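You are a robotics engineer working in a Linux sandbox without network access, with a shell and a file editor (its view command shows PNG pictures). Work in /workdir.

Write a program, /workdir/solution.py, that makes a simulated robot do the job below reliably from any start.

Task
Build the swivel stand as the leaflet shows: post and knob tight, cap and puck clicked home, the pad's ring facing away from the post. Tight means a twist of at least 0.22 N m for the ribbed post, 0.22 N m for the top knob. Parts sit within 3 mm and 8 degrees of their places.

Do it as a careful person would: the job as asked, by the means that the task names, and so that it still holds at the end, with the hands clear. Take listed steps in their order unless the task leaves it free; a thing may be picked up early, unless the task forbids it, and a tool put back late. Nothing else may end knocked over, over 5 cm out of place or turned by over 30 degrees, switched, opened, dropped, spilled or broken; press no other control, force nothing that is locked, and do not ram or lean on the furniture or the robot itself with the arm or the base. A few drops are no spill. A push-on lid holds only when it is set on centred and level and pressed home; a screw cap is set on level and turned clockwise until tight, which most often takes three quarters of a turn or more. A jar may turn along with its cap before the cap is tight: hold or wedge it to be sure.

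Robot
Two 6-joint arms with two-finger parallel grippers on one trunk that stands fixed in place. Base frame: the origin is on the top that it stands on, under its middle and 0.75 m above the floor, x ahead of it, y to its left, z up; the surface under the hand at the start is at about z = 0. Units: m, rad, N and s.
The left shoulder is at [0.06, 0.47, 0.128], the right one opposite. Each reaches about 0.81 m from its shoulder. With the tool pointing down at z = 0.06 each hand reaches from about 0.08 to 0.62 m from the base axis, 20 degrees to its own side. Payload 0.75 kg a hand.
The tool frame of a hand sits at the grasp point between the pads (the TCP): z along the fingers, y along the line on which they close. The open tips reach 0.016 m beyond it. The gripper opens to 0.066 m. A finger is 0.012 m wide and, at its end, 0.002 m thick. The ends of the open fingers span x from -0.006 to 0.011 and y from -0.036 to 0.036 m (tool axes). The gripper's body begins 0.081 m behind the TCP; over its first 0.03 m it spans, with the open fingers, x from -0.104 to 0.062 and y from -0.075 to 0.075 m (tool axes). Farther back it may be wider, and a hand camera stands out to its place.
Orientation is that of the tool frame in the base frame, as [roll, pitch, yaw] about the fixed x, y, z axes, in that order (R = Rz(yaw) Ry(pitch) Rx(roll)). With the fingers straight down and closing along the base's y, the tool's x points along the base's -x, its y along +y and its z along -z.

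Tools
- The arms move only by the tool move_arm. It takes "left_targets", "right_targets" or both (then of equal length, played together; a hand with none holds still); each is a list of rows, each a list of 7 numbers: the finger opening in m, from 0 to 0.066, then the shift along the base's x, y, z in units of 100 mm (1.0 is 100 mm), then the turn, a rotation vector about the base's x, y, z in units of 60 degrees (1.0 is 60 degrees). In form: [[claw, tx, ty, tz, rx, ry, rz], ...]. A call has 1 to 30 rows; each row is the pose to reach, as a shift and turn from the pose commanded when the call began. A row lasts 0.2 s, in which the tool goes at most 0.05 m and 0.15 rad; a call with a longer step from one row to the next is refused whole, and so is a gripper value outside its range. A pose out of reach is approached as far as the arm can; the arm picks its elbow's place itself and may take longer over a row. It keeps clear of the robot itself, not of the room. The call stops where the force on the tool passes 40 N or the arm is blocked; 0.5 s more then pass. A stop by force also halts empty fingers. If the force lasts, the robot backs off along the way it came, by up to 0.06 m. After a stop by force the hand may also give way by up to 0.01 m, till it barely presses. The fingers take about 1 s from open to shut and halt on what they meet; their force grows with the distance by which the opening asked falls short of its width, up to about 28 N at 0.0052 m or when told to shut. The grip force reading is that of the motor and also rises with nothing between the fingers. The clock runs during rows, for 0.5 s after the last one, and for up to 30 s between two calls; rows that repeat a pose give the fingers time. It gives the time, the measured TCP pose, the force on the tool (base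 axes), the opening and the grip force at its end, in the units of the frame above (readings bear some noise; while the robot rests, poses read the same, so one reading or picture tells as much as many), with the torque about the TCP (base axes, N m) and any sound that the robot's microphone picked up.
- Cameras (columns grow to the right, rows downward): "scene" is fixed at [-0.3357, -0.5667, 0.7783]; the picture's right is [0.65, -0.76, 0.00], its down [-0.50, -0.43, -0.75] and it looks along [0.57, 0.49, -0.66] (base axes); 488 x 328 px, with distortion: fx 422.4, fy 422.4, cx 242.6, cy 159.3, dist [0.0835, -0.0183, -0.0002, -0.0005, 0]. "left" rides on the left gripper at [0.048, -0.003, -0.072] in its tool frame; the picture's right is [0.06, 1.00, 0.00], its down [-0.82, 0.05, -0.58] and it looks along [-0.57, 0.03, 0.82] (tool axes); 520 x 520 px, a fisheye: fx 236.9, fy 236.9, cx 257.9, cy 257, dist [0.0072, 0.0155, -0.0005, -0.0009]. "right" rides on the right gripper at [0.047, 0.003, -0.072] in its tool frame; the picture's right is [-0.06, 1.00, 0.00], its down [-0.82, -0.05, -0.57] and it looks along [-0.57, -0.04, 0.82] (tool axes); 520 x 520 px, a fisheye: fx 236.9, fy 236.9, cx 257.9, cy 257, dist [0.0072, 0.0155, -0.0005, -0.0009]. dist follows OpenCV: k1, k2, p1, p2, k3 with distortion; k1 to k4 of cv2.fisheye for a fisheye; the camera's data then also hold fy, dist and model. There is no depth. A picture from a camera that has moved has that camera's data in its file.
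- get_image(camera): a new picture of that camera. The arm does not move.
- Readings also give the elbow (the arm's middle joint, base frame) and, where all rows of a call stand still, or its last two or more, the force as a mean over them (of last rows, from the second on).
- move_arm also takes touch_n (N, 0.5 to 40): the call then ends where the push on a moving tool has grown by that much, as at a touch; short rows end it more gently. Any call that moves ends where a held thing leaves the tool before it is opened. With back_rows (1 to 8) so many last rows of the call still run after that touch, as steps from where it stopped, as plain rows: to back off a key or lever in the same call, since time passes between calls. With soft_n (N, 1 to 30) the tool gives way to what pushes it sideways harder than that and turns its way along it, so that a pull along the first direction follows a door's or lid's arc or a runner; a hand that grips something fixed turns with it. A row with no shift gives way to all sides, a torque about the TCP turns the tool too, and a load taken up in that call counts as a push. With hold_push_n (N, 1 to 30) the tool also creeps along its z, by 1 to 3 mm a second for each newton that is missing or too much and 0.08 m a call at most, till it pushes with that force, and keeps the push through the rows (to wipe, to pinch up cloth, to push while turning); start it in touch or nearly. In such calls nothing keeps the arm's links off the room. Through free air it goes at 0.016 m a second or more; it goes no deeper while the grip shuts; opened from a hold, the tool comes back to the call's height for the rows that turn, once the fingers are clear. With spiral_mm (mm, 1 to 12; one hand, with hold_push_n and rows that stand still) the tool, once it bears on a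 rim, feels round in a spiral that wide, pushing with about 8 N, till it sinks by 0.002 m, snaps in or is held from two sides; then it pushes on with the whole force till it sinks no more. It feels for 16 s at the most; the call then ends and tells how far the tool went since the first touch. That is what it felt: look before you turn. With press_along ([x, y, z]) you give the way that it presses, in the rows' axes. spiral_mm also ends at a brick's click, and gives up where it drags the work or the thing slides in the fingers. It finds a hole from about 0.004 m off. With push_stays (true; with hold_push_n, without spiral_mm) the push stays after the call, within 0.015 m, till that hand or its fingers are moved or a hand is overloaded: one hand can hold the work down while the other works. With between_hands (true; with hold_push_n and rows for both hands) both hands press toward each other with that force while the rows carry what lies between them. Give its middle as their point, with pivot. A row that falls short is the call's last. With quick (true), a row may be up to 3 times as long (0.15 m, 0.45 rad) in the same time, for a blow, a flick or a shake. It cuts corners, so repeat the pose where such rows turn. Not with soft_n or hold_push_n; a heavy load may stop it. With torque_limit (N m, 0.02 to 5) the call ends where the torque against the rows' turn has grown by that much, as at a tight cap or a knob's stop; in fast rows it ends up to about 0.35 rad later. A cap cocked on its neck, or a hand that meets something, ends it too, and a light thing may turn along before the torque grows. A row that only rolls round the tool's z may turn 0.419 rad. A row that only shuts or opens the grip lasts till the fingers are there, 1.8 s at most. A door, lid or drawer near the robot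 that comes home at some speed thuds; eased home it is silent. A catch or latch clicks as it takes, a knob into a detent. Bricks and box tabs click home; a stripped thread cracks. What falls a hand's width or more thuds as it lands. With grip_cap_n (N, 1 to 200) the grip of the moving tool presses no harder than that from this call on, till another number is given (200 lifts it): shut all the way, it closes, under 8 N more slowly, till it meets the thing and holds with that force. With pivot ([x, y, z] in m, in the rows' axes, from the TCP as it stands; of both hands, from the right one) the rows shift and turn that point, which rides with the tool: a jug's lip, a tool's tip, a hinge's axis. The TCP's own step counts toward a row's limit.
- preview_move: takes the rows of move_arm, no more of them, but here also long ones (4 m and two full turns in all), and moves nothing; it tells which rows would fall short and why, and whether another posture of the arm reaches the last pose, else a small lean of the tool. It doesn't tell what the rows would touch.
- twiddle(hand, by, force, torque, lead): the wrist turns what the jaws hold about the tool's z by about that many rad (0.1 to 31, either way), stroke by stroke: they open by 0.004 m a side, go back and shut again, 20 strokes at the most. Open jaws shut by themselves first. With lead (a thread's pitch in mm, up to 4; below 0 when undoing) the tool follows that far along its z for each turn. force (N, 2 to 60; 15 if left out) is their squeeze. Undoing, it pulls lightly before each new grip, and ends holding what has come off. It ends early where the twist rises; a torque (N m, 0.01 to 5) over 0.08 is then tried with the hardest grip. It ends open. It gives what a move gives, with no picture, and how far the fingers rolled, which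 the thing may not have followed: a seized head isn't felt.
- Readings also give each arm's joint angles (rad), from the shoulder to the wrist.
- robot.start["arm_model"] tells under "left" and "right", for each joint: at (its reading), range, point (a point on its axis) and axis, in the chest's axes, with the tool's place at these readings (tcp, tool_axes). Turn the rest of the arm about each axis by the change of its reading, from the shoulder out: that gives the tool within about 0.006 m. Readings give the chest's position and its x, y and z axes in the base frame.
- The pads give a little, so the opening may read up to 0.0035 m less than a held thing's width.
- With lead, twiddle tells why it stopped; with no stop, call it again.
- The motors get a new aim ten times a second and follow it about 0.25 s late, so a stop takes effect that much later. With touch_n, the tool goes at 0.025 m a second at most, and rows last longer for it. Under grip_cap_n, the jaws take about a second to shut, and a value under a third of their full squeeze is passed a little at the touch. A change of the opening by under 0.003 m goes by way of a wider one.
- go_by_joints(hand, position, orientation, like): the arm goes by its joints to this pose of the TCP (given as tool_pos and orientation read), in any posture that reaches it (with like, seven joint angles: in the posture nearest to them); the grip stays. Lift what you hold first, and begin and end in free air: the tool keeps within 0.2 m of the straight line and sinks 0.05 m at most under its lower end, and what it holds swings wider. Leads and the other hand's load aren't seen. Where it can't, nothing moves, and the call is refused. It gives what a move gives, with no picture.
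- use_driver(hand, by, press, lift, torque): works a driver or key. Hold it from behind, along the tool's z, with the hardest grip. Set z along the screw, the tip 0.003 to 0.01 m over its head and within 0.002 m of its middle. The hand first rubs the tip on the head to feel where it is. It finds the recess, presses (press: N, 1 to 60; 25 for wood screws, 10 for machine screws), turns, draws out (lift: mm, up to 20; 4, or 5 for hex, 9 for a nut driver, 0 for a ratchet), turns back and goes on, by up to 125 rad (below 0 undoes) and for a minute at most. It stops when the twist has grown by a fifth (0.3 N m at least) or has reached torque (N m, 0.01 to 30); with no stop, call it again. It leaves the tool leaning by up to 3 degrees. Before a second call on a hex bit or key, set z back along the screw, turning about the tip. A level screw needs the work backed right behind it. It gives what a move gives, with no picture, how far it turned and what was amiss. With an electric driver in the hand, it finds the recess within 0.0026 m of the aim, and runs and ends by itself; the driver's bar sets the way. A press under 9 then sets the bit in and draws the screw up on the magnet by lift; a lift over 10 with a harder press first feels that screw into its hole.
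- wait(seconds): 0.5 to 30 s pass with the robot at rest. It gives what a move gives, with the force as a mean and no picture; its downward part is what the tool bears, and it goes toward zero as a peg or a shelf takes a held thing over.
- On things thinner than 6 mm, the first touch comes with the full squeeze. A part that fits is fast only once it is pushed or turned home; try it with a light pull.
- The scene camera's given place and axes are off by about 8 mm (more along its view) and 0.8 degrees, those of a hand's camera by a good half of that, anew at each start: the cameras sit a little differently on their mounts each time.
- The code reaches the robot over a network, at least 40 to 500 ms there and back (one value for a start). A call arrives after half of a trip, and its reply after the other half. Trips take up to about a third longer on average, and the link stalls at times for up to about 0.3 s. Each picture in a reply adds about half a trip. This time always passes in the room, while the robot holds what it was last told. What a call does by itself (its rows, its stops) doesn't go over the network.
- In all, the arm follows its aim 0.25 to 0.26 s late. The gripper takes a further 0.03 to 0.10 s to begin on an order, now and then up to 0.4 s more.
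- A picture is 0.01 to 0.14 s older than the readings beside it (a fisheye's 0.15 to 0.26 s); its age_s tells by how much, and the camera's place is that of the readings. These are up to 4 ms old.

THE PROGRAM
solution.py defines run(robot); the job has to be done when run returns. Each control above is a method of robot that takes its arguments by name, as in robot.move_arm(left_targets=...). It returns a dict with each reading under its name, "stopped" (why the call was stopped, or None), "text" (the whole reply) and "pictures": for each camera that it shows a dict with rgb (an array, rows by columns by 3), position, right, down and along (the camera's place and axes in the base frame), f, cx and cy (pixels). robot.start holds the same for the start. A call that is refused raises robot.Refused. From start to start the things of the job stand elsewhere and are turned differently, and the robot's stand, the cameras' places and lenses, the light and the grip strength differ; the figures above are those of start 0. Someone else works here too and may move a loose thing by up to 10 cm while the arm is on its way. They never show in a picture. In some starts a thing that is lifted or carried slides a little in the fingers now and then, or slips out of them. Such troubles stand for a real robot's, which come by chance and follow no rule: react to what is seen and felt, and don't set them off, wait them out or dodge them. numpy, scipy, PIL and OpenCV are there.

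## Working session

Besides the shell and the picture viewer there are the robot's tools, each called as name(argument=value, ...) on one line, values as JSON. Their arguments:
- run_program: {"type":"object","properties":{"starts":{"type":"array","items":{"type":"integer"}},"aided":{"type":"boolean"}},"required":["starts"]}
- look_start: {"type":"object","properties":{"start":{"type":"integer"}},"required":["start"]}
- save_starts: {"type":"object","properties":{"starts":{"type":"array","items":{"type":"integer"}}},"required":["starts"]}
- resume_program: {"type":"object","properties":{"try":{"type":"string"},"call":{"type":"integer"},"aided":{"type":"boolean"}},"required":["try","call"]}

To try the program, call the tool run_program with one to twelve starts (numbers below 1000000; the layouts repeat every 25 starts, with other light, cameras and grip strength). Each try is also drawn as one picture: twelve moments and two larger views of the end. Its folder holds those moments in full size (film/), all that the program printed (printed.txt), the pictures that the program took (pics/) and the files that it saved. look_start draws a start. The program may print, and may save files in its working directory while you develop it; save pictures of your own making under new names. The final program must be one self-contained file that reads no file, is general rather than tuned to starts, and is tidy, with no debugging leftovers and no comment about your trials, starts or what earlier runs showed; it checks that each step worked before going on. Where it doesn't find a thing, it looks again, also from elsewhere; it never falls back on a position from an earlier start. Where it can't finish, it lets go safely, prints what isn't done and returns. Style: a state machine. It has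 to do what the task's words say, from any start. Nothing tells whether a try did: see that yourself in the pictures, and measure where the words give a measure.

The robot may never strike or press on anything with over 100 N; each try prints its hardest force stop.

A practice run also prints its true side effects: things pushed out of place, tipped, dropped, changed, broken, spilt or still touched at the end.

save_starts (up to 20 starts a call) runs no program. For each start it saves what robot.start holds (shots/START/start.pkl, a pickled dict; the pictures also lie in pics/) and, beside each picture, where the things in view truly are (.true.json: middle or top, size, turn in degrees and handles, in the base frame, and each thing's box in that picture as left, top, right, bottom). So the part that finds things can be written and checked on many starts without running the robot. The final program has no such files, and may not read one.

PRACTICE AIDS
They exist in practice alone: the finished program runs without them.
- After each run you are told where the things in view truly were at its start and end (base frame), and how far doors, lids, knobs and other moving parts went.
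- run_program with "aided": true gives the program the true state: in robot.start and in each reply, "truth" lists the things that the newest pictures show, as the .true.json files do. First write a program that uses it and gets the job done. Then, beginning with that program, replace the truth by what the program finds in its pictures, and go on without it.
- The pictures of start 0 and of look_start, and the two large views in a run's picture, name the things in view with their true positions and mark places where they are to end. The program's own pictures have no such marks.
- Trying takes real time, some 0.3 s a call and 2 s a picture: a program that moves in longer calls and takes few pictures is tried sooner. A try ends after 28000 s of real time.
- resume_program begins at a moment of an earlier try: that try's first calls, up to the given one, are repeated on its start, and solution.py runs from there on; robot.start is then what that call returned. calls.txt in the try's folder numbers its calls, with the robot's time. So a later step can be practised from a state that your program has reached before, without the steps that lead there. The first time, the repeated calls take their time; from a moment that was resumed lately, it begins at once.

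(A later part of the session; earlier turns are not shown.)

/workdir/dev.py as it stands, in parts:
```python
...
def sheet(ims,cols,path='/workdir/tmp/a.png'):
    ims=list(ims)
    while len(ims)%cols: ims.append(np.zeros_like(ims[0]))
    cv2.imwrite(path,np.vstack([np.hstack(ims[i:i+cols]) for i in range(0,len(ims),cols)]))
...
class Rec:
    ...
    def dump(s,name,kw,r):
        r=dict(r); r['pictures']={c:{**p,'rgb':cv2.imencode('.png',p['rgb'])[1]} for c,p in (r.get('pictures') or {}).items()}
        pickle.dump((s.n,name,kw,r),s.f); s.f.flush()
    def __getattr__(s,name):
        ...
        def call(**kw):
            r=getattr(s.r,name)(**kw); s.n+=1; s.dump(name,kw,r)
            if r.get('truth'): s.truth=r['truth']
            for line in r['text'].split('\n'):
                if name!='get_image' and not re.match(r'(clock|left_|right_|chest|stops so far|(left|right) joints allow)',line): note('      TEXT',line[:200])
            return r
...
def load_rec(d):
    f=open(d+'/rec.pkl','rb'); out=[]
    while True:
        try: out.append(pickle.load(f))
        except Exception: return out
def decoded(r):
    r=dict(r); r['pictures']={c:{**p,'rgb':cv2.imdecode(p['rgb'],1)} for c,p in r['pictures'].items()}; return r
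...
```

run_program(starts=[1001,1002,1000,1003,1006,1004], aided=true)

```text
start 1001: the program ran to its end; ended at 1334 s after 761 calls; force stops 0; side effects: none; picture: runs/040_start1001/film.png
truly, at the start (base frame, m): round base plate middle [0.392, 0.036, 0.03], turned 174.0 degrees; steel slug middle [0.208, 0.173, 0.007], turned -177.0 degrees; steel slug middle [0.262, 0.221, 0.007], turned -149.0 degrees; steel slug middle [0.262, 0.115, 0.007], turned 103.0 degrees; steel slug middle [0.151, 0.007, 0.007], turned 18.0 degrees; base cover middle [0.309, 0.423, 0.017], turned 131.0 degrees; silver trim ring middle [0.275, 0.286, 0.004], turned 152.0 degrees; white glide ring middle [0.083, -0.117, 0.004], turned 90.0 degrees; white glide ring middle [0.449, -0.227, 0.004], turned -179.0 degrees; two armed collar middle [0.315, -0.166, 0.017], turned 130.0 degrees; pinned link middle [0.208, -0.395, 0.014], turned -108.0 degrees; pad socket middle [0.41, -0.084, 0.018], turned -64.0 degrees; ring marked pad middle [0.405, -0.343, 0.069], turned -90.0 degrees; watch cradle middle [0.52, -0.334, 0.013], turned 179.0 degrees; ribbed post middle [0.117, 0.181, 0.043], turned 135.0 degrees; top knob middle [0.33, -0.276, 0.01], turned -149.0 degrees
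truly, at the end (base frame, m): round base plate middle [0.254, -0.016, 0.03], turned 165.0 degrees; base cover middle [0.254, -0.016, 0.022], turned 78.0 degrees; silver trim ring middle [0.254, -0.016, 0.043], turned 147.0 degrees; white glide ring middle [0.254, -0.016, 0.091], turned -155.0 degrees; white glide ring middle [0.449, -0.227, 0.004], turned -179.0 degrees; two armed collar middle [0.343, -0.062, 0.03], turned -38.0 degrees; pinned link middle [0.208, -0.395, 0.014], turned -108.0 degrees; pad socket middle [0.41, -0.084, 0.018], turned -64.0 degrees; ring marked pad middle [0.405, -0.343, 0.069], turned -90.0 degrees; watch cradle middle [0.52, -0.334, 0.013], turned 179.0 degrees; ribbed post middle [0.254, -0.016, 0.09], turned 137.0 degrees; top knob middle [0.33, -0.276, 0.01], turned -149.0 degrees; red pin cap middle [0.29, -0.379, 0.006], turned 46.0 degrees; white watch puck middle [0.407, 0.211, 0.006], turned -53.0 degrees; spare link middle [0.32, -0.785, 0.008], turned 4.0 degrees; lead hank middle [0.461, -0.78, 0.011], turned -5.0 degrees
The post is tight, with a twist of 0.39 N m.
next collar {'trim': 1, 'trim ring*': 1, 'glide': 1, 'lower glide ring*': 1, 'collar': 1, 'collar*': 1} min 35

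start 1002: the program ran to its end; ended at 1482 s after 823 calls; force stops 0; side effects: none; picture: runs/040_start1002/film.png
truly, at the start (base frame, m): round base plate middle [0.35, -0.02, 0.03], turned 176.0 degrees; steel slug middle [0.413, 0.213, 0.007], turned 89.0 degrees; steel slug middle [0.452, 0.262, 0.007], turned 67.0 degrees; steel slug middle [0.126, 0.004, 0.007], turned -96.0 degrees; steel slug middle [0.228, 0.113, 0.007], turned -94.0 degrees; base cover middle [0.208, 0.365, 0.017], turned 97.0 degrees; silver trim ring middle [0.166, -0.092, 0.004], turned -109.0 degrees; white glide ring middle [0.329, -0.26, 0.004], turned -33.0 degrees; white glide ring middle [0.237, -0.13, 0.004], turned 16.0 degrees; two armed collar middle [0.535, -0.32, 0.017], turned -44.0 degrees; pinned link middle [0.451, -0.53, 0.014], turned -125.0 degrees; pad socket middle [0.434, -0.166, 0.018], turned 120.0 degrees; ring marked pad middle [0.405, -0.393, 0.069], turned -90.0 degrees; watch cradle middle [0.141, -0.361, 0.013], turned 30.0 degrees; ribbed post middle [0.365, 0.129, 0.043], turned -168.0 degrees; top knob middle [0.119, -0.283, 0.01], turned -90.0 degrees
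truly, at the end (base frame, m): round base plate middle [0.242, -0.003, 0.03], turned -166.0 degrees; base cover middle [0.242, -0.002, 0.022], turned 7.0 degrees; white glide ring middle [0.243, -0.002, 0.117], turned 8.0 degrees; two armed collar middle [0.258, -0.005, 0.112], turned -19.0 degrees; pinned link middle [0.451, -0.53, 0.014], turned -125.0 degrees; pad socket middle [0.436, -0.165, 0.018], turned 126.0 degrees; ring marked pad middle [0.405, -0.393, 0.069], turned -90.0 degrees; watch cradle middle [0.141, -0.361, 0.013], turned 30.0 degrees; ribbed post middle [0.242, -0.003, 0.09], turned 157.0 degrees; top knob middle [0.218, -0.055, 0.037], turned 42.0 degrees; red pin cap middle [0.188, -0.266, 0.006], turned 89.0 degrees; white watch puck middle [0.575, -0.42, 0.006], turned -105.0 degrees; spare link middle [0.32, -0.835, 0.008], turned 4.0 degrees; lead hank middle [0.461, -0.83, 0.011], turned -5.0 degrees
The post is tight, with a twist of 0.36 N m.
next knob {'glide': 1, 'lower glide ring*': 1, 'knob': 1, 'knob*': 1} min 40

start 1000: the program ran to its end; ended at 1221 s after 609 calls; force stops 0; side effects: none; picture: runs/040_start1000/film.png
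truly, at the start (base frame, m): round base plate middle [0.176, 0.155, 0.03], turned -30.0 degrees; steel slug middle [0.379, 0.02, 0.007], turned -6.0 degrees; steel slug middle [0.446, 0.084, 0.007], turned 88.0 degrees; steel slug middle [0.316, 0.169, 0.007], turned -134.0 degrees; steel slug middle [0.3, 0.231, 0.007], turned 4.0 degrees; base cover middle [0.227, 0.424, 0.017], turned 110.0 degrees; silver trim ring middle [0.297, -0.039, 0.004], turned 21.0 degrees; white glide ring middle [0.224, -0.02, 0.004], turned -34.0 degrees; white glide ring middle [0.373, -0.062, 0.004], turned 168.0 degrees; two armed collar middle [0.288, -0.217, 0.017], turned 165.0 degrees; pinned link middle [0.536, -0.378, 0.014], turned -73.0 degrees; pad socket middle [0.2, -0.091, 0.018], turned -76.0 degrees; ring marked pad middle [0.405, -0.343, 0.069], turned -90.0 degrees; watch cradle middle [0.198, -0.247, 0.013], turned 81.0 degrees; ribbed post middle [0.318, 0.045, 0.043], turned 18.0 degrees; top knob middle [0.44, -0.175, 0.01], turned 149.0 degrees
truly, at the end (base frame, m): round base plate middle [0.192, -0.003, 0.03], turned -32.0 degrees; base cover middle [0.192, -0.004, 0.022], turned 58.0 degrees; silver trim ring middle [0.231, -0.013, 0.037], turned -63.0 degrees; white glide ring middle [0.122, -0.186, 0.004], turned -35.0 degrees; white glide ring middle [0.413, -0.119, 0.004], turned 167.0 degrees; two armed collar middle [0.288, -0.217, 0.017], turned 165.0 degrees; pinned link middle [0.536, -0.378, 0.014], turned -73.0 degrees; pad socket middle [0.344, -0.132, 0.018], turned -136.0 degrees; ring marked pad middle [0.405, -0.343, 0.069], turned -90.0 degrees; watch cradle middle [0.198, -0.247, 0.013], turned 81.0 degrees; ribbed post middle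 [0.318, 0.045, 0.043], turned 18.0 degrees; top knob middle [0.44, -0.175, 0.01], turned 149.0 degrees; red pin cap middle [0.11, -0.339, 0.006], turned 50.0 degrees; white watch puck middle [0.442, -0.021, 0.006], turned 122.0 degrees; spare link middle [0.32, -0.785, 0.008], turned 4.0 degrees; lead hank middle [0.461, -0.78, 0.011], turned -5.0 degrees
The trim can't be found.
next trim ring {'slug': 4, 'slug 1*': 1, 'slug 2*': 1, 'slug 3*': 1, 'slug 4*': 1, 'trim': 2, 'trim ring*': 2} min 30

start 1003: the program ran to its end; ended at 904 s after 458 calls; force stops 0; side effects: sw post is still touched; picture: runs/040_start1003/film.png
truly, at the start (base frame, m): round base plate middle [0.311, 0.035, 0.03], turned 32.0 degrees; steel slug middle [0.307, 0.328, 0.007], turned -65.0 degrees; steel slug middle [0.535, 0.278, 0.007], turned 54.0 degrees; steel slug middle [0.296, 0.173, 0.007], turned -87.0 degrees; steel slug middle [0.398, 0.226, 0.007], turned 150.0 degrees; base cover middle [0.435, 0.455, 0.017], turned -177.0 degrees; silver trim ring middle [0.189, 0.329, 0.004], turned -164.0 degrees; white glide ring middle [0.115, -0.06, 0.004], turned -65.0 degrees; white glide ring middle [0.271, 0.252, 0.004], turned 104.0 degrees; two armed collar middle [0.296, -0.169, 0.017], turned -62.0 degrees; pinned link middle [0.203, -0.209, 0.014], turned -92.0 degrees; pad socket middle [0.399, -0.118, 0.018], turned -20.0 degrees; ring marked pad middle [0.405, -0.343, 0.069], turned -90.0 degrees; watch cradle middle [0.136, -0.336, 0.013], turned -93.0 degrees; ribbed post middle [0.167, 0.098, 0.043], turned 104.0 degrees; top knob middle [0.317, -0.32, 0.01], turned -106.0 degrees
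truly, at the end (base frame, m): round base plate middle [0.241, -0.013, 0.03], turned 29.0 degrees; base cover middle [0.241, -0.014, 0.022], turned -155.0 degrees; white glide ring middle [0.115, -0.06, 0.004], turned -65.0 degrees; white glide ring middle [0.271, 0.252, 0.004], turned 104.0 degrees; two armed collar middle [0.296, -0.169, 0.017], turned -62.0 degrees; pinned link middle [0.203, -0.209, 0.014], turned -92.0 degrees; pad socket middle [0.399, -0.118, 0.018], turned -20.0 degrees; ring marked pad middle [0.405, -0.343, 0.069], turned -90.0 degrees; watch cradle middle [0.136, -0.336, 0.013], turned -93.0 degrees; ribbed post middle [0.219, 0.025, 0.152], turned 1.0 degrees; top knob middle [0.317, -0.32, 0.01], turned -106.0 degrees; red pin cap middle [0.108, 0.026, 0.006], turned 66.0 degrees; white watch puck middle [0.139, -0.244, 0.006], turned 30.0 degrees; swivel stand leaflet middle [0.582, -0.014, 0.133], turned -96.0 degrees; spare link middle [0.32, -0.785, 0.008], turned 4.0 degrees; lead hank middle [0.461, -0.78, 0.011], turned -5.0 degrees
enough
next post {'post': 3, 'post*': 3} min 24

start 1006: the program ran to its end; ended at 1180 s after 752 calls; force stops 0; side effects: none; picture: runs/040_start1006/film.png
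truly, at the start (base frame, m): round base plate middle [0.307, 0.028, 0.03], turned -90.0 degrees; steel slug middle [0.282, -0.138, 0.007], turned 121.0 degrees; steel slug middle [0.099, 0.256, 0.007], turned -59.0 degrees; steel slug middle [0.183, -0.037, 0.007], turned -35.0 degrees; steel slug middle [0.139, 0.039, 0.007], turned -130.0 degrees; base cover middle [0.384, 0.414, 0.017], turned 128.0 degrees; silver trim ring middle [0.281, 0.205, 0.004], turned -149.0 degrees; white glide ring middle [0.369, -0.172, 0.004], turned 118.0 degrees; white glide ring middle [0.229, -0.378, 0.004], turned 100.0 degrees; two armed collar middle [0.051, -0.113, 0.017], turned -6.0 degrees; pinned link middle [0.303, -0.312, 0.014], turned 178.0 degrees; pad socket middle [0.353, -0.241, 0.018], turned -14.0 degrees; ring marked pad middle [0.405, -0.343, 0.069], turned -90.0 degrees; watch cradle middle [0.523, -0.256, 0.013], turned 143.0 degrees; ribbed post middle [0.372, 0.142, 0.043], turned -117.0 degrees; top knob middle [0.125, -0.244, 0.01], turned 123.0 degrees
truly, at the end (base frame, m): round base plate middle [0.227, -0.009, 0.03], turned -109.0 degrees; base cover middle [0.226, -0.009, 0.022], turned 65.0 degrees; white glide ring middle [0.227, -0.009, 0.091], turned 79.0 degrees; white glide ring middle [0.227, -0.009, 0.117], turned 146.0 degrees; two armed collar middle [0.243, -0.008, 0.112], turned -5.0 degrees; pinned link middle [0.303, -0.312, 0.014], turned 178.0 degrees; pad socket middle [0.353, -0.241, 0.018], turned -14.0 degrees; ring marked pad middle [0.405, -0.343, 0.069], turned -90.0 degrees; watch cradle middle [0.524, -0.253, 0.013], turned 142.0 degrees; ribbed post middle [0.227, -0.009, 0.09], turned -169.0 degrees; top knob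 middle [0.208, -0.049, 0.037], turned 123.0 degrees; red pin cap middle [0.158, -0.163, 0.006], turned -61.0 degrees; white watch puck middle [0.427, 0.021, 0.006], turned 29.0 degrees; spare link middle [0.32, -0.785, 0.008], turned 4.0 degrees; lead hank middle [0.461, -0.78, 0.011], turned -5.0 degrees; swivel stand leaflet middle [0.609, 0.067, 0.133], turned -89.0 degrees
The post is tight, with a twist of 0.60 N m.
next knob {'glide': 1, 'lower glide ring*': 1, 'knob': 1, 'knob*': 1} min 34

start 1004: the program ran to its end; ended at 819 s after 369 calls; force stops 0; side effects: none; picture: runs/040_start1004/film.png
truly, at the start (base frame, m): round base plate middle [0.308, 0.009, 0.03], turned -91.0 degrees; steel slug middle [0.365, 0.389, 0.007], turned 8.0 degrees; steel slug middle [0.145, 0.102, 0.007], turned 26.0 degrees; steel slug middle [0.202, 0.021, 0.007], turned 128.0 degrees; steel slug middle [0.436, 0.137, 0.007], turned 116.0 degrees; base cover middle [0.133, 0.313, 0.017], turned -105.0 degrees; silver trim ring middle [0.316, 0.125, 0.004], turned 117.0 degrees; white glide ring middle [0.111, -0.282, 0.004], turned -32.0 degrees; white glide ring middle [0.122, -0.041, 0.004], turned 86.0 degrees; two armed collar middle [0.477, -0.23, 0.017], turned -89.0 degrees; pinned link middle [0.325, -0.262, 0.014], turned 24.0 degrees; pad socket middle [0.413, -0.121, 0.018], turned -173.0 degrees; ring marked pad middle [0.405, -0.393, 0.069], turned -90.0 degrees; watch cradle middle [0.242, -0.384, 0.013], turned -29.0 degrees; ribbed post middle [0.427, 0.362, 0.043], turned 66.0 degrees; top knob middle [0.262, -0.141, 0.01], turned 38.0 degrees
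truly, at the end (base frame, m): round base plate middle [0.249, -0.027, 0.03], turned -102.0 degrees; steel slug middle [0.365, 0.389, 0.007], turned 8.0 degrees; steel slug middle [0.281, -0.007, 0.015], turned -146.0 degrees; steel slug middle [0.251, -0.002, 0.018], turned 143.0 degrees; steel slug middle [0.436, 0.137, 0.007], turned 116.0 degrees; base cover middle [0.133, 0.313, 0.017], turned -105.0 degrees; silver trim ring middle [0.316, 0.125, 0.004], turned 117.0 degrees; white glide ring middle [0.111, -0.282, 0.004], turned -32.0 degrees; white glide ring middle [0.122, -0.041, 0.004], turned 86.0 degrees; two armed collar middle [0.477, -0.23, 0.017], turned -89.0 degrees; pinned link middle [0.325, -0.262, 0.014], turned 24.0 degrees; pad socket middle [0.413, -0.121, 0.018], turned -173.0 degrees; ring marked pad middle [0.405, -0.393, 0.069], turned -90.0 degrees; watch cradle middle [0.242, -0.384, 0.013], turned -29.0 degrees; ribbed post middle [0.427, 0.362, 0.043], turned 66.0 degrees; top knob middle [0.262, -0.141, 0.01], turned 38.0 degrees
The slug can't be found.
next slug 2 {'slug': 2, 'slug 1*': 1, 'slug 2*': 1} min 20
```

```bash
cd /workdir; cp tmp/final_036.py solution.py; for s in 1000 1004 1003; do echo == $s; grep "SETBACK\|perch \|TRUE\|inspected" runs/040_start$s/notes.txt | sed -n '/EMULATED/,$p' | cut -c1-170 | head -n 26; done
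```

```text
== 1000
[91] SETBACK EMULATED slug at [24.68 34.51  0.  ]
[95]    TRUE slug False [189.94  70.68   0.  ] ([0.194, 0.069, 0.012], [-0.002, 0.026], 157.0, 24) [0.194, -0.001, 0.03]
[103]    inspected slug 0.0 [0. 0. 1.] [190.1   70.44   0.  ] ([0.194, 0.069, 0.012], [-0.002, 0.026], 157.0, 24)
[103]    TRUE slug False [190.1   70.44   0.  ] ([0.194, 0.069, 0.012], [-0.002, 0.026], 157.0, 24) [0.194, -0.001, 0.03]
[116] SETBACK the slug has shifted in the fingers
[128]    TRUE slug False [155.42 225.16   0.  ] ([0.161, 0.225, 0.007], [0.0, 0.014], 160.0, 0) [0.194, -0.001, 0.03]
[136] SETBACK the left arm stopped in row 9 (left hand): the held thing left the tool; the commanded pose is now the measured one
[142]    TRUE slug False [169.4  188.67   0.  ] ([0.175, 0.188, 0.007], [0.0, 0.014], 144.0, 0) [0.194, -0.001, 0.03]
[151]    inspected slug 0.0 [0. 0. 1.] [169.14 188.57   0.  ] ([0.175, 0.188, 0.007], [0.0, 0.014], 144.0, 0)
[151]    TRUE slug False [169.14 188.57   0.  ] ([0.175, 0.188, 0.007], [0.0, 0.014], 144.0, 0) [0.194, -0.001, 0.03]
[188] SETBACK EMULATED slug at [43.7   5.74  0.  ]
[192]    TRUE slug True [233.49   4.83   0.  ] ([0.23, 0.008, 0.015], [0.008, 0.022], -178.0, 0) [0.193, -0.001, 0.03]
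[237]    perch 0.554 0.45
[237]    TRUE slug False [226.69   9.12   9.5 ] ([0.23, 0.008, 0.015], [0.008, 0.022], -178.0, 0) [0.193, -0.001, 0.03]
[246]    inspected slug 0.0 [0. 0. 1.] [225.94  10.55   9.5 ] ([0.23, 0.008, 0.015], [0.008, 0.022], -178.0, 0)
[246]    TRUE slug False [225.94  10.55   9.5 ] ([0.23, 0.008, 0.015], [0.008, 0.022], -178.0, 0) [0.193, -0.001, 0.03]
[289] SETBACK EMULATED slug at [39.13 13.59  0.  ]
[293]    TRUE slug True [229.46  13.1    0.  ] ([0.23, 0.007, 0.015], [0.008, 0.022], 68.0, 0) [0.193, -0.002, 0.03]
[336]    perch 0.6 0.487
[336]    TRUE slug False [226.02   8.09   9.5 ] ([0.23, 0.007, 0.015], [0.008, 0.022], 68.0, 0) [0.193, -0.002, 0.03]
[345]    inspected slug 0.0 [0. 0. 1.] [225.98   8.58   9.5 ] ([0.23, 0.007, 0.015], [0.008, 0.022], 68.0, 0)
[345]    TRUE slug False [225.98   8.58   9.5 ] ([0.23, 0.007, 0.015], [0.008, 0.022], 68.0, 0) [0.193, -0.002, 0.03]
[384] SETBACK EMULATED slug at [15.19 32.71  0.  ]
[388]    TRUE slug True [204.55  30.93   0.  ] ([0.184, 0.034, 0.015], [0.008, 0.022], 136.0, 0) [0.192, -0.003, 0.03]
[396]    TRUE slug False [247.34  39.91   0.  ] ([0.248, 0.039, 0.012], [-0.003, 0.026], 81.0, 155) [0.192, -0.003, 0.03]
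[404]    inspected slug 0.0 [0. 0. 1.] [245.71  39.74   0.  ] ([0.248, 0.039, 0.012], [-0.003, 0.026], 81.0, 155)
== 1004
[78] SETBACK EMULATED slug at [-20.55  24.55   0.  ]
[82]    TRUE slug True [227.14   6.38   0.  ] ([0.228, 0.015, 0.015], [0.008, 0.022], -47.0, 0) [0.246, -0.019, 0.03]
[127]    perch 0.638 0.457
[127]    TRUE slug False [231.45  12.21   9.5 ] ([0.228, 0.015, 0.015], [0.008, 0.022], -47.0, 0) [0.246, -0.019, 0.03]
[136]    inspected slug 0.0 [0. 0. 1.] [230.7   12.62   9.5 ] ([0.228, 0.015, 0.015], [0.008, 0.022], -47.0, 0)
[136]    TRUE slug False [230.7   12.62   9.5 ] ([0.228, 0.015, 0.015], [0.008, 0.022], -47.0, 0) [0.246, -0.019, 0.03]
[174] SETBACK EMULATED slug at [-1.91 34.55  0.  ]
[178]    TRUE slug True [246.92  13.02   0.  ] ([0.25, 0.016, 0.018], [0.007, 0.029], 139.0, 13) [0.246, -0.02, 0.03]
[221]    perch 0.538 0.45
[221]    TRUE slug False [254.62  13.12   9.5 ] ([0.25, 0.016, 0.018], [0.007, 0.029], 139.0, 13) [0.246, -0.02, 0.03]
[230]    inspected slug 90.0 [-0.47  0.88  0.  ] [252.37  18.13   9.5 ] ([0.25, 0.016, 0.018], [0.007, 0.029], 139.0, 13)
[230]    TRUE slug False [255.49  12.31  23.15] ([0.25, 0.016, 0.018], [0.007, 0.029], 139.0, 13) [0.246, -0.02, 0.03]
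[232] SETBACK the slug is not where it was
[237]    TRUE slug True [255.73   9.38  23.15] ([0.25, 0.016, 0.018], [0.007, 0.029], 139.0, 13) [0.246, -0.02, 0.03]
[282]    perch 0.493 0.45
[282]    TRUE slug False [255.16  12.12   9.5 ] ([0.25, 0.016, 0.018], [0.007, 0.029], 139.0, 13) [0.246, -0.02, 0.03]
[291]    inspected slug 90.0 [0.94 0.34 0.  ] [259.71  -1.44   9.5 ] ([0.25, 0.016, 0.018], [0.007, 0.029], 139.0, 13)
[291]    TRUE slug False [253.5   -3.67  23.15] ([0.25, 0.016, 0.018], [0.007, 0.029], 139.0, 13) [0.246, -0.02, 0.03]
[298] SETBACK the left hand rests on something
[303]    TRUE slug False [253.42  -1.99  23.15] ([0.25, 0.016, 0.018], [0.007, 0.029], 139.0, 13) [0.246, -0.02, 0.03]
[312] SETBACK the fingers missed the slug
[318]    TRUE slug False [254.07  -0.44  23.15] ([0.251, -0.002, 0.018], [0.006, 0.03], 143.0, 15) [0.249, -0.027, 0.03]
[318] SETBACK the slug can't be gripped where it seems to be
[368]    perch 0.399 0.45
== 1003
[265] SETBACK EMULATED post at [-19.71  29.83   0.  ]
[269]    TRUE post False [190.66  47.36  19.4 ] ([0.167, 0.08, 0.02], [-0.007, 0.047], 34.0, 90) [0.241, -0.013, 0.03]
[277]    inspected post 90.0 [-0.57  0.82  0.  ] [176.55  67.95  -0.  ] ([0.167, 0.08, 0.02], [-0.007, 0.047], 34.0, 90)
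[277]    TRUE post False [190.96  47.11  19.4 ] ([0.167, 0.08, 0.02], [-0.007, 0.047], 34.0, 90) [0.241, -0.013, 0.03]
[293]    TRUE post False [140.78 172.78  19.4 ] ([0.109, 0.197, 0.02], [-0.007, 0.046], 50.0, 90) [0.241, -0.013, 0.03]
[301]    inspected post 90.0 [-0.77  0.64  0.  ] [120.85 189.19  -0.  ] ([0.109, 0.197, 0.02], [-0.007, 0.046], 50.0, 90)
[301]    TRUE post False [140.36 173.01  19.4 ] ([0.109, 0.197, 0.02], [-0.007, 0.046], 50.0, 90) [0.241, -0.013, 0.03]
[319]    TRUE post False [388.27 176.34   0.  ] ([0.388, 0.173, 0.043], [0.0, 0.086], 39.0, 0) [0.241, -0.013, 0.03]
[328]    inspected post 0.0 [0. 0. 1.] [387.85 175.97   0.  ] ([0.388, 0.173, 0.043], [0.0, 0.086], 39.0, 0)
[328]    TRUE post False [387.85 175.97   0.  ] ([0.388, 0.173, 0.043], [0.0, 0.086], 39.0, 0) [0.241, -0.013, 0.03]
[337] SETBACK EMULATED post at [22.88 29.25  0.  ]
[341]    TRUE post True [265.82  18.05   0.  ] ([0.27, 0.023, 0.085], [0.036, 0.133], 14.0, 14) [0.241, -0.013, 0.03]
[346]    TRUE post False [227.01  81.12  19.4 ] ([0.255, 0.111, 0.02], [-0.006, 0.045], 139.0, 90) [0.241, -0.013, 0.03]
[355]    inspected post 90.0 [0.62 0.79 0.  ] [244.05 100.79  -0.  ] ([0.255, 0.111, 0.02], [-0.006, 0.045], 139.0, 90)
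[355]    TRUE post False [228.37  80.88  19.4 ] ([0.255, 0.111, 0.02], [-0.006, 0.045], 139.0, 90) [0.241, -0.013, 0.03]
[372]    TRUE post False [126.51 185.64   0.  ] ([0.127, 0.183, 0.043], [0.0, 0.086], -18.0, 0) [0.241, -0.013, 0.03]
[380]    inspected post 0.0 [0. 0. 1.] [126.81 184.76   0.  ] ([0.127, 0.183, 0.043], [0.0, 0.086], -18.0, 0)
[380]    TRUE post False [126.81 184.76   0.  ] ([0.127, 0.183, 0.043], [0.0, 0.086], -18.0, 0) [0.241, -0.013, 0.03]
[389] SETBACK EMULATED post at [-21.23  36.12   0.  ]
[393]    TRUE post True [219.02  27.24   0.  ] ([0.219, 0.025, 0.07], [0.027, 0.113], 1.0, 0) [0.241, -0.013, 0.03]
[438]    perch 0.704 0.535
[438]    TRUE post False [219.47  27.52  26.5 ] ([0.219, 0.025, 0.07], [0.027, 0.113], 1.0, 0) [0.241, -0.013, 0.03]
[447]    inspected post 0.0 [0. 0. 1.] [219.28  27.99  26.5 ] ([0.219, 0.025, 0.07], [0.027, 0.113], 1.0, 0)
[447]    TRUE post False [219.28  27.99  26.5 ] ([0.219, 0.025, 0.07], [0.027, 0.113], 1.0, 0) [0.241, -0.013, 0.03]
```

```bash
cd /workdir; for s in 1001 1002 1006; do echo == $s; grep "SETBACK\|perch \|TRUE\|inspected" runs/040_start$s/notes.txt | sed -n '/EMULATED/,$p' | cut -c1-150 | head -n 17; done
```

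```text
== 1001
[240] SETBACK EMULATED trim at [ 3.4  44.12  0.  ]
[244]    TRUE trim True [266.28  23.2    0.  ] ([0.259, 0.026, 0.031], [0.027, 0.035], 132.0, 0) [0.254, -0.018, 0.03]
[287]    perch 0.84 0.45
[287]    TRUE trim False [266.34  22.46  26.5 ] ([0.259, 0.026, 0.031], [0.027, 0.035], 132.0, 0) [0.254, -0.018, 0.03]
[461] SETBACK EMULATED glide at [-27.91 -16.29   0.  ]
[465]    TRUE glide True [233.31 -38.43   0.  ] ([0.214, -0.036, 0.031], [0.027, 0.035], -179.0, 180) [0.254, -0.016, 0.03]
[506]    perch 0.908 0.45
[506]    TRUE glide False [221.   -39.38  26.5 ] ([0.214, -0.036, 0.031], [0.027, 0.035], -179.0, 180) [0.254, -0.016, 0.03]
[558] SETBACK EMULATED collar at [ 15.03 -32.44   0.  ]
[562]    TRUE collar True [276.89 -52.47   0.  ] ([0.343, -0.062, 0.03], [-0.004, 0.064], -38.0, 24) [0.254, -0.016, 0.03]
[564]    TRUE collar False [331.4  -55.32   0.  ] ([0.343, -0.062, 0.03], [-0.004, 0.064], -38.0, 24) [0.254, -0.016, 0.03]
[566] SETBACK the collar is not where it was
[570]    TRUE collar True [331.39 -55.31   0.  ] ([0.343, -0.062, 0.03], [-0.004, 0.064], -38.0, 24) [0.254, -0.016, 0.03]
[578]    TRUE collar False [332.43 -54.77   0.  ] ([0.343, -0.062, 0.03], [-0.004, 0.064], -38.0, 24) [0.254, -0.016, 0.03]
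[580] SETBACK the collar is not where it was
[584]    TRUE collar True [332.44 -54.77   0.  ] ([0.343, -0.062, 0.03], [-0.004, 0.064], -38.0, 24) [0.254, -0.016, 0.03]
[592]    TRUE collar False [331.78 -55.     0.  ] ([0.343, -0.062, 0.03], [-0.004, 0.064], -38.0, 24) [0.254, -0.016, 0.03]
== 1002
[453] SETBACK EMULATED glide at [  1.7  -39.58   0.  ]
[457]    TRUE glide True [239.07 -40.12   0.  ] ([0.245, -0.042, 0.031], [0.027, 0.035], 35.0, 0) [0.242, -0.003, 0.03]
[498]    perch 0.941 0.45
[498]    TRUE glide False [239.5  -40.28  26.5 ] ([0.245, -0.042, 0.031], [0.027, 0.035], 35.0, 0) [0.242, -0.003, 0.03]
[636] SETBACK EMULATED knob at [-15.45 -35.97   0.  ]
[640]    TRUE knob True [220.49 -36.93   0.  ] ([0.218, -0.055, 0.037], [0.027, 0.047], 42.0, 180) [0.242, -0.003, 0.03]
[657]    TRUE knob False [204.22 -53.96  19.75] ([0.218, -0.055, 0.037], [0.027, 0.047], 42.0, 180) [0.242, -0.003, 0.03]
[665]    inspected knob 88.0 [0.96 0.27 0.03] [217.24 -52.14  -0.  ] ([0.218, -0.055, 0.037], [0.027, 0.047], 42.0, 180)
[665]    TRUE knob False [208.33 -54.61  18.99] ([0.218, -0.055, 0.037], [0.027, 0.047], 42.0, 180) [0.242, -0.003, 0.03]
[665] SETBACK the knob can't be gripped where it seems to be
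[682]    inspected knob 88.0 [-0.96  0.27  0.03] [ 431.9  -163.96    0.  ] ([0.218, -0.055, 0.037], [0.027, 0.047], 42.0, 180)
[684] SETBACK the knob is not where it was
[688]    TRUE knob True [ 441.52 -166.26   18.99] ([0.218, -0.055, 0.037], [0.027, 0.047], 42.0, 180) [0.242, -0.003, 0.03]
[690]    TRUE knob False [ 442.47 -179.78   18.99] ([0.218, -0.055, 0.037], [0.027, 0.047], 42.0, 180) [0.242, -0.003, 0.03]
[699]    inspected knob 180.0 [ 0.  0. -1.] [ 433.03 -153.22    0.  ] ([0.218, -0.055, 0.037], [0.027, 0.047], 42.0, 180)
[699]    TRUE knob False [ 433.03 -153.22   19.75] ([0.218, -0.055, 0.037], [0.027, 0.047], 42.0, 180) [0.242, -0.003, 0.03]
[702] SETBACK the knob is not where it was
== 1006
[397] SETBACK EMULATED glide at [ 25.69 -28.99   0.  ]
[401]    TRUE glide True [249.59 -38.36   0.  ] ([0.255, -0.04, 0.031], [0.027, 0.035], 137.0, 0) [0.227, -0.009, 0.03]
[440]    perch 0.914 0.45
[440]    TRUE glide False [249.79 -39.3   26.5 ] ([0.255, -0.04, 0.031], [0.027, 0.035], 137.0, 0) [0.227, -0.009, 0.03]
[560] SETBACK EMULATED knob at [-17.48 -40.4    0.  ]
[564]    TRUE knob True [203.81 -49.18   0.  ] ([0.209, -0.049, 0.037], [0.027, 0.047], 125.0, 0) [0.227, -0.009, 0.03]
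[572]    TRUE knob False [ 257.74 -293.88   18.99] ([0.209, -0.049, 0.037], [0.027, 0.047], 125.0, 0) [0.227, -0.009, 0.03]
[581]    inspected knob 0.0 [0. 0. 1.] [ 262.  -306.3    0. ] ([0.209, -0.049, 0.037], [0.027, 0.047], 125.0, 0)
[581]    TRUE knob False [ 262.  -306.3    0. ] ([0.209, -0.049, 0.037], [0.027, 0.047], 125.0, 0) [0.227, -0.009, 0.03]
[583] SETBACK the knob is not where it was
[587]    TRUE knob True [ 262.  -306.3    0. ] ([0.209, -0.049, 0.037], [0.027, 0.047], 125.0, 0) [0.227, -0.009, 0.03]
[614]    TRUE knob False [ 526.83 -258.94    0.  ] ([0.209, -0.049, 0.037], [0.027, 0.047], 125.0, 0) [0.227, -0.009, 0.03]
[622] SETBACK the fingers missed the knob
[628]    TRUE knob False [ 523.11 -256.45    0.  ] ([0.209, -0.049, 0.037], [0.027, 0.047], 125.0, 0) [0.227, -0.009, 0.03]
[633] SETBACK the fingers missed the knob
[639]    TRUE knob False [ 522.62 -256.49    0.  ] ([0.209, -0.049, 0.037], [0.027, 0.047], 125.0, 0) [0.227, -0.009, 0.03]
[646] SETBACK the fingers missed the knob
```

```bash
cd /workdir; export OPENBLAS_NUM_THREADS=1; sed -n '/EMULATED knob/,$p' runs/040_start1006/notes.txt | grep "search\|refit" | head -n 18 | cut -c1-130; echo; sed -n '/EMULATED knob/,$p' runs/040_start1002/notes.txt | grep "search\|refit" | head -n 14 | cut -c1-130; grep "SETBACK\|perch \|TRUE\|inspected" runs/040_start1000/notes.txt | tail -n 12 | cut -c1-150
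python - <<'E'
from dev import *
ims=[]
for d,ns in (('1006',(564,567,570,572)),('1002',(645,657)),('1001',(564,566)),('1004',(232,)),('1000',(95,560,568))):
    R={k:r for k,name,kw,r in load_rec('runs/040_start'+d) if name=='get_image'}
    for n in ns:
        k=max(j for j in R if j<=n-(n in(95,564) and d!='1001')); p=list(decoded(R[k])['pictures'].values())[0]
        im=cv2.resize((255*(p['rgb'][480:40:-1,480:40:-1,::-1]/255.)**.65).astype(np.uint8),(330,330),interpolation=cv2.INTER_AREA); cv2.putText(im,f'{d} {k}',(3,15),0,.5,(0,0,255)); ims.append(im)
sheet(ims,4)
E
```

```text
[564]    search [('knob', 0.0)]
[566]    search [('knob', 0.0)]
[569]    search []
[572]    search [('knob', 0.89)]
[575]    search [('knob', 0.49)]
[579]    search [('knob', 0.48)]
[583]    search []
[587]    search []
[589]    search [('knob', 0.0)]
[591]    search [('knob', 0.0)]
[593]    search [('knob', 0.0)]
[595]    search [('knob', 0.0)]
[597]    search [('knob', 0.0)]
[600]    search [('knob', 0.0)]
[603]    search [('knob', 0.0)]
[606]    search [('knob', 0.0)]
[609]    search [('knob', 0.0)]
[611]    search [('knob', 0.0)]

[640]    search [('knob', 0.0)]
[642]    search [('knob', 0.0)]
[645]    search [('knob', 0.47)]
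[648]    search [('knob', 0.5)]
[651]    search []
[654]    search []
[657]    search [('knob', 0.87)]
[659]       refit knob 0.278 0.673 [13.85 -4.56  0.    0.    0.   -1.82]
[663]       refit knob 0.447 0.595 [ 0.88 11.29  0.    0.    0.    0.15]
[669]    search [('knob', 0.5)]
[671]    search [('knob', 0.47)]
[674]    search [('knob', 0.75)]
[676]       refit knob 0.427 0.727 [ 7.99 -9.97  0.    0.   -0.   -4.8 ]
[680]    search []
[388]    TRUE slug True [204.55  30.93   0.  ] ([0.184, 0.034, 0.015], [0.008, 0.022], 136.0, 0) [0.192, -0.003, 0.03]
[396]    TRUE slug False [247.34  39.91   0.  ] ([0.248, 0.039, 0.012], [-0.003, 0.026], 81.0, 155) [0.192, -0.003, 0.03]
[404]    inspected slug 0.0 [0. 0. 1.] [245.71  39.74   0.  ] ([0.248, 0.039, 0.012], [-0.003, 0.026], 81.0, 155)
[404]    TRUE slug False [245.71  39.74   0.  ] ([0.248, 0.039, 0.012], [-0.003, 0.026], 81.0, 155) [0.192, -0.003, 0.03]
[422]    TRUE slug False [ 203.41 -181.46    0.  ] ([0.206, -0.182, 0.007], [0.0, 0.014], -119.0, 180) [0.192, -0.003, 0.03]
[503] SETBACK EMULATED trim at [ 40.79 -12.2    0.  ]
[507]    TRUE trim True [228.57 -15.55   0.  ] ([0.232, -0.016, 0.031], [0.027, 0.035], -33.0, 0) [0.192, -0.003, 0.03]
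[550]    perch 0.71 0.45
[550]    TRUE trim False [228.32 -16.04  26.5 ] ([0.232, -0.016, 0.031], [0.027, 0.035], -33.0, 0) [0.192, -0.003, 0.03]
[560] SETBACK EMULATED trim at [ 34.39 -10.03   0.  ]
[564]    TRUE trim True [223.97 -11.51   0.  ] ([0.231, -0.013, 0.037], [0.024, 0.049], -63.0, 18) [0.192, -0.003, 0.03]
[608]    perch 0.353 0.45
```

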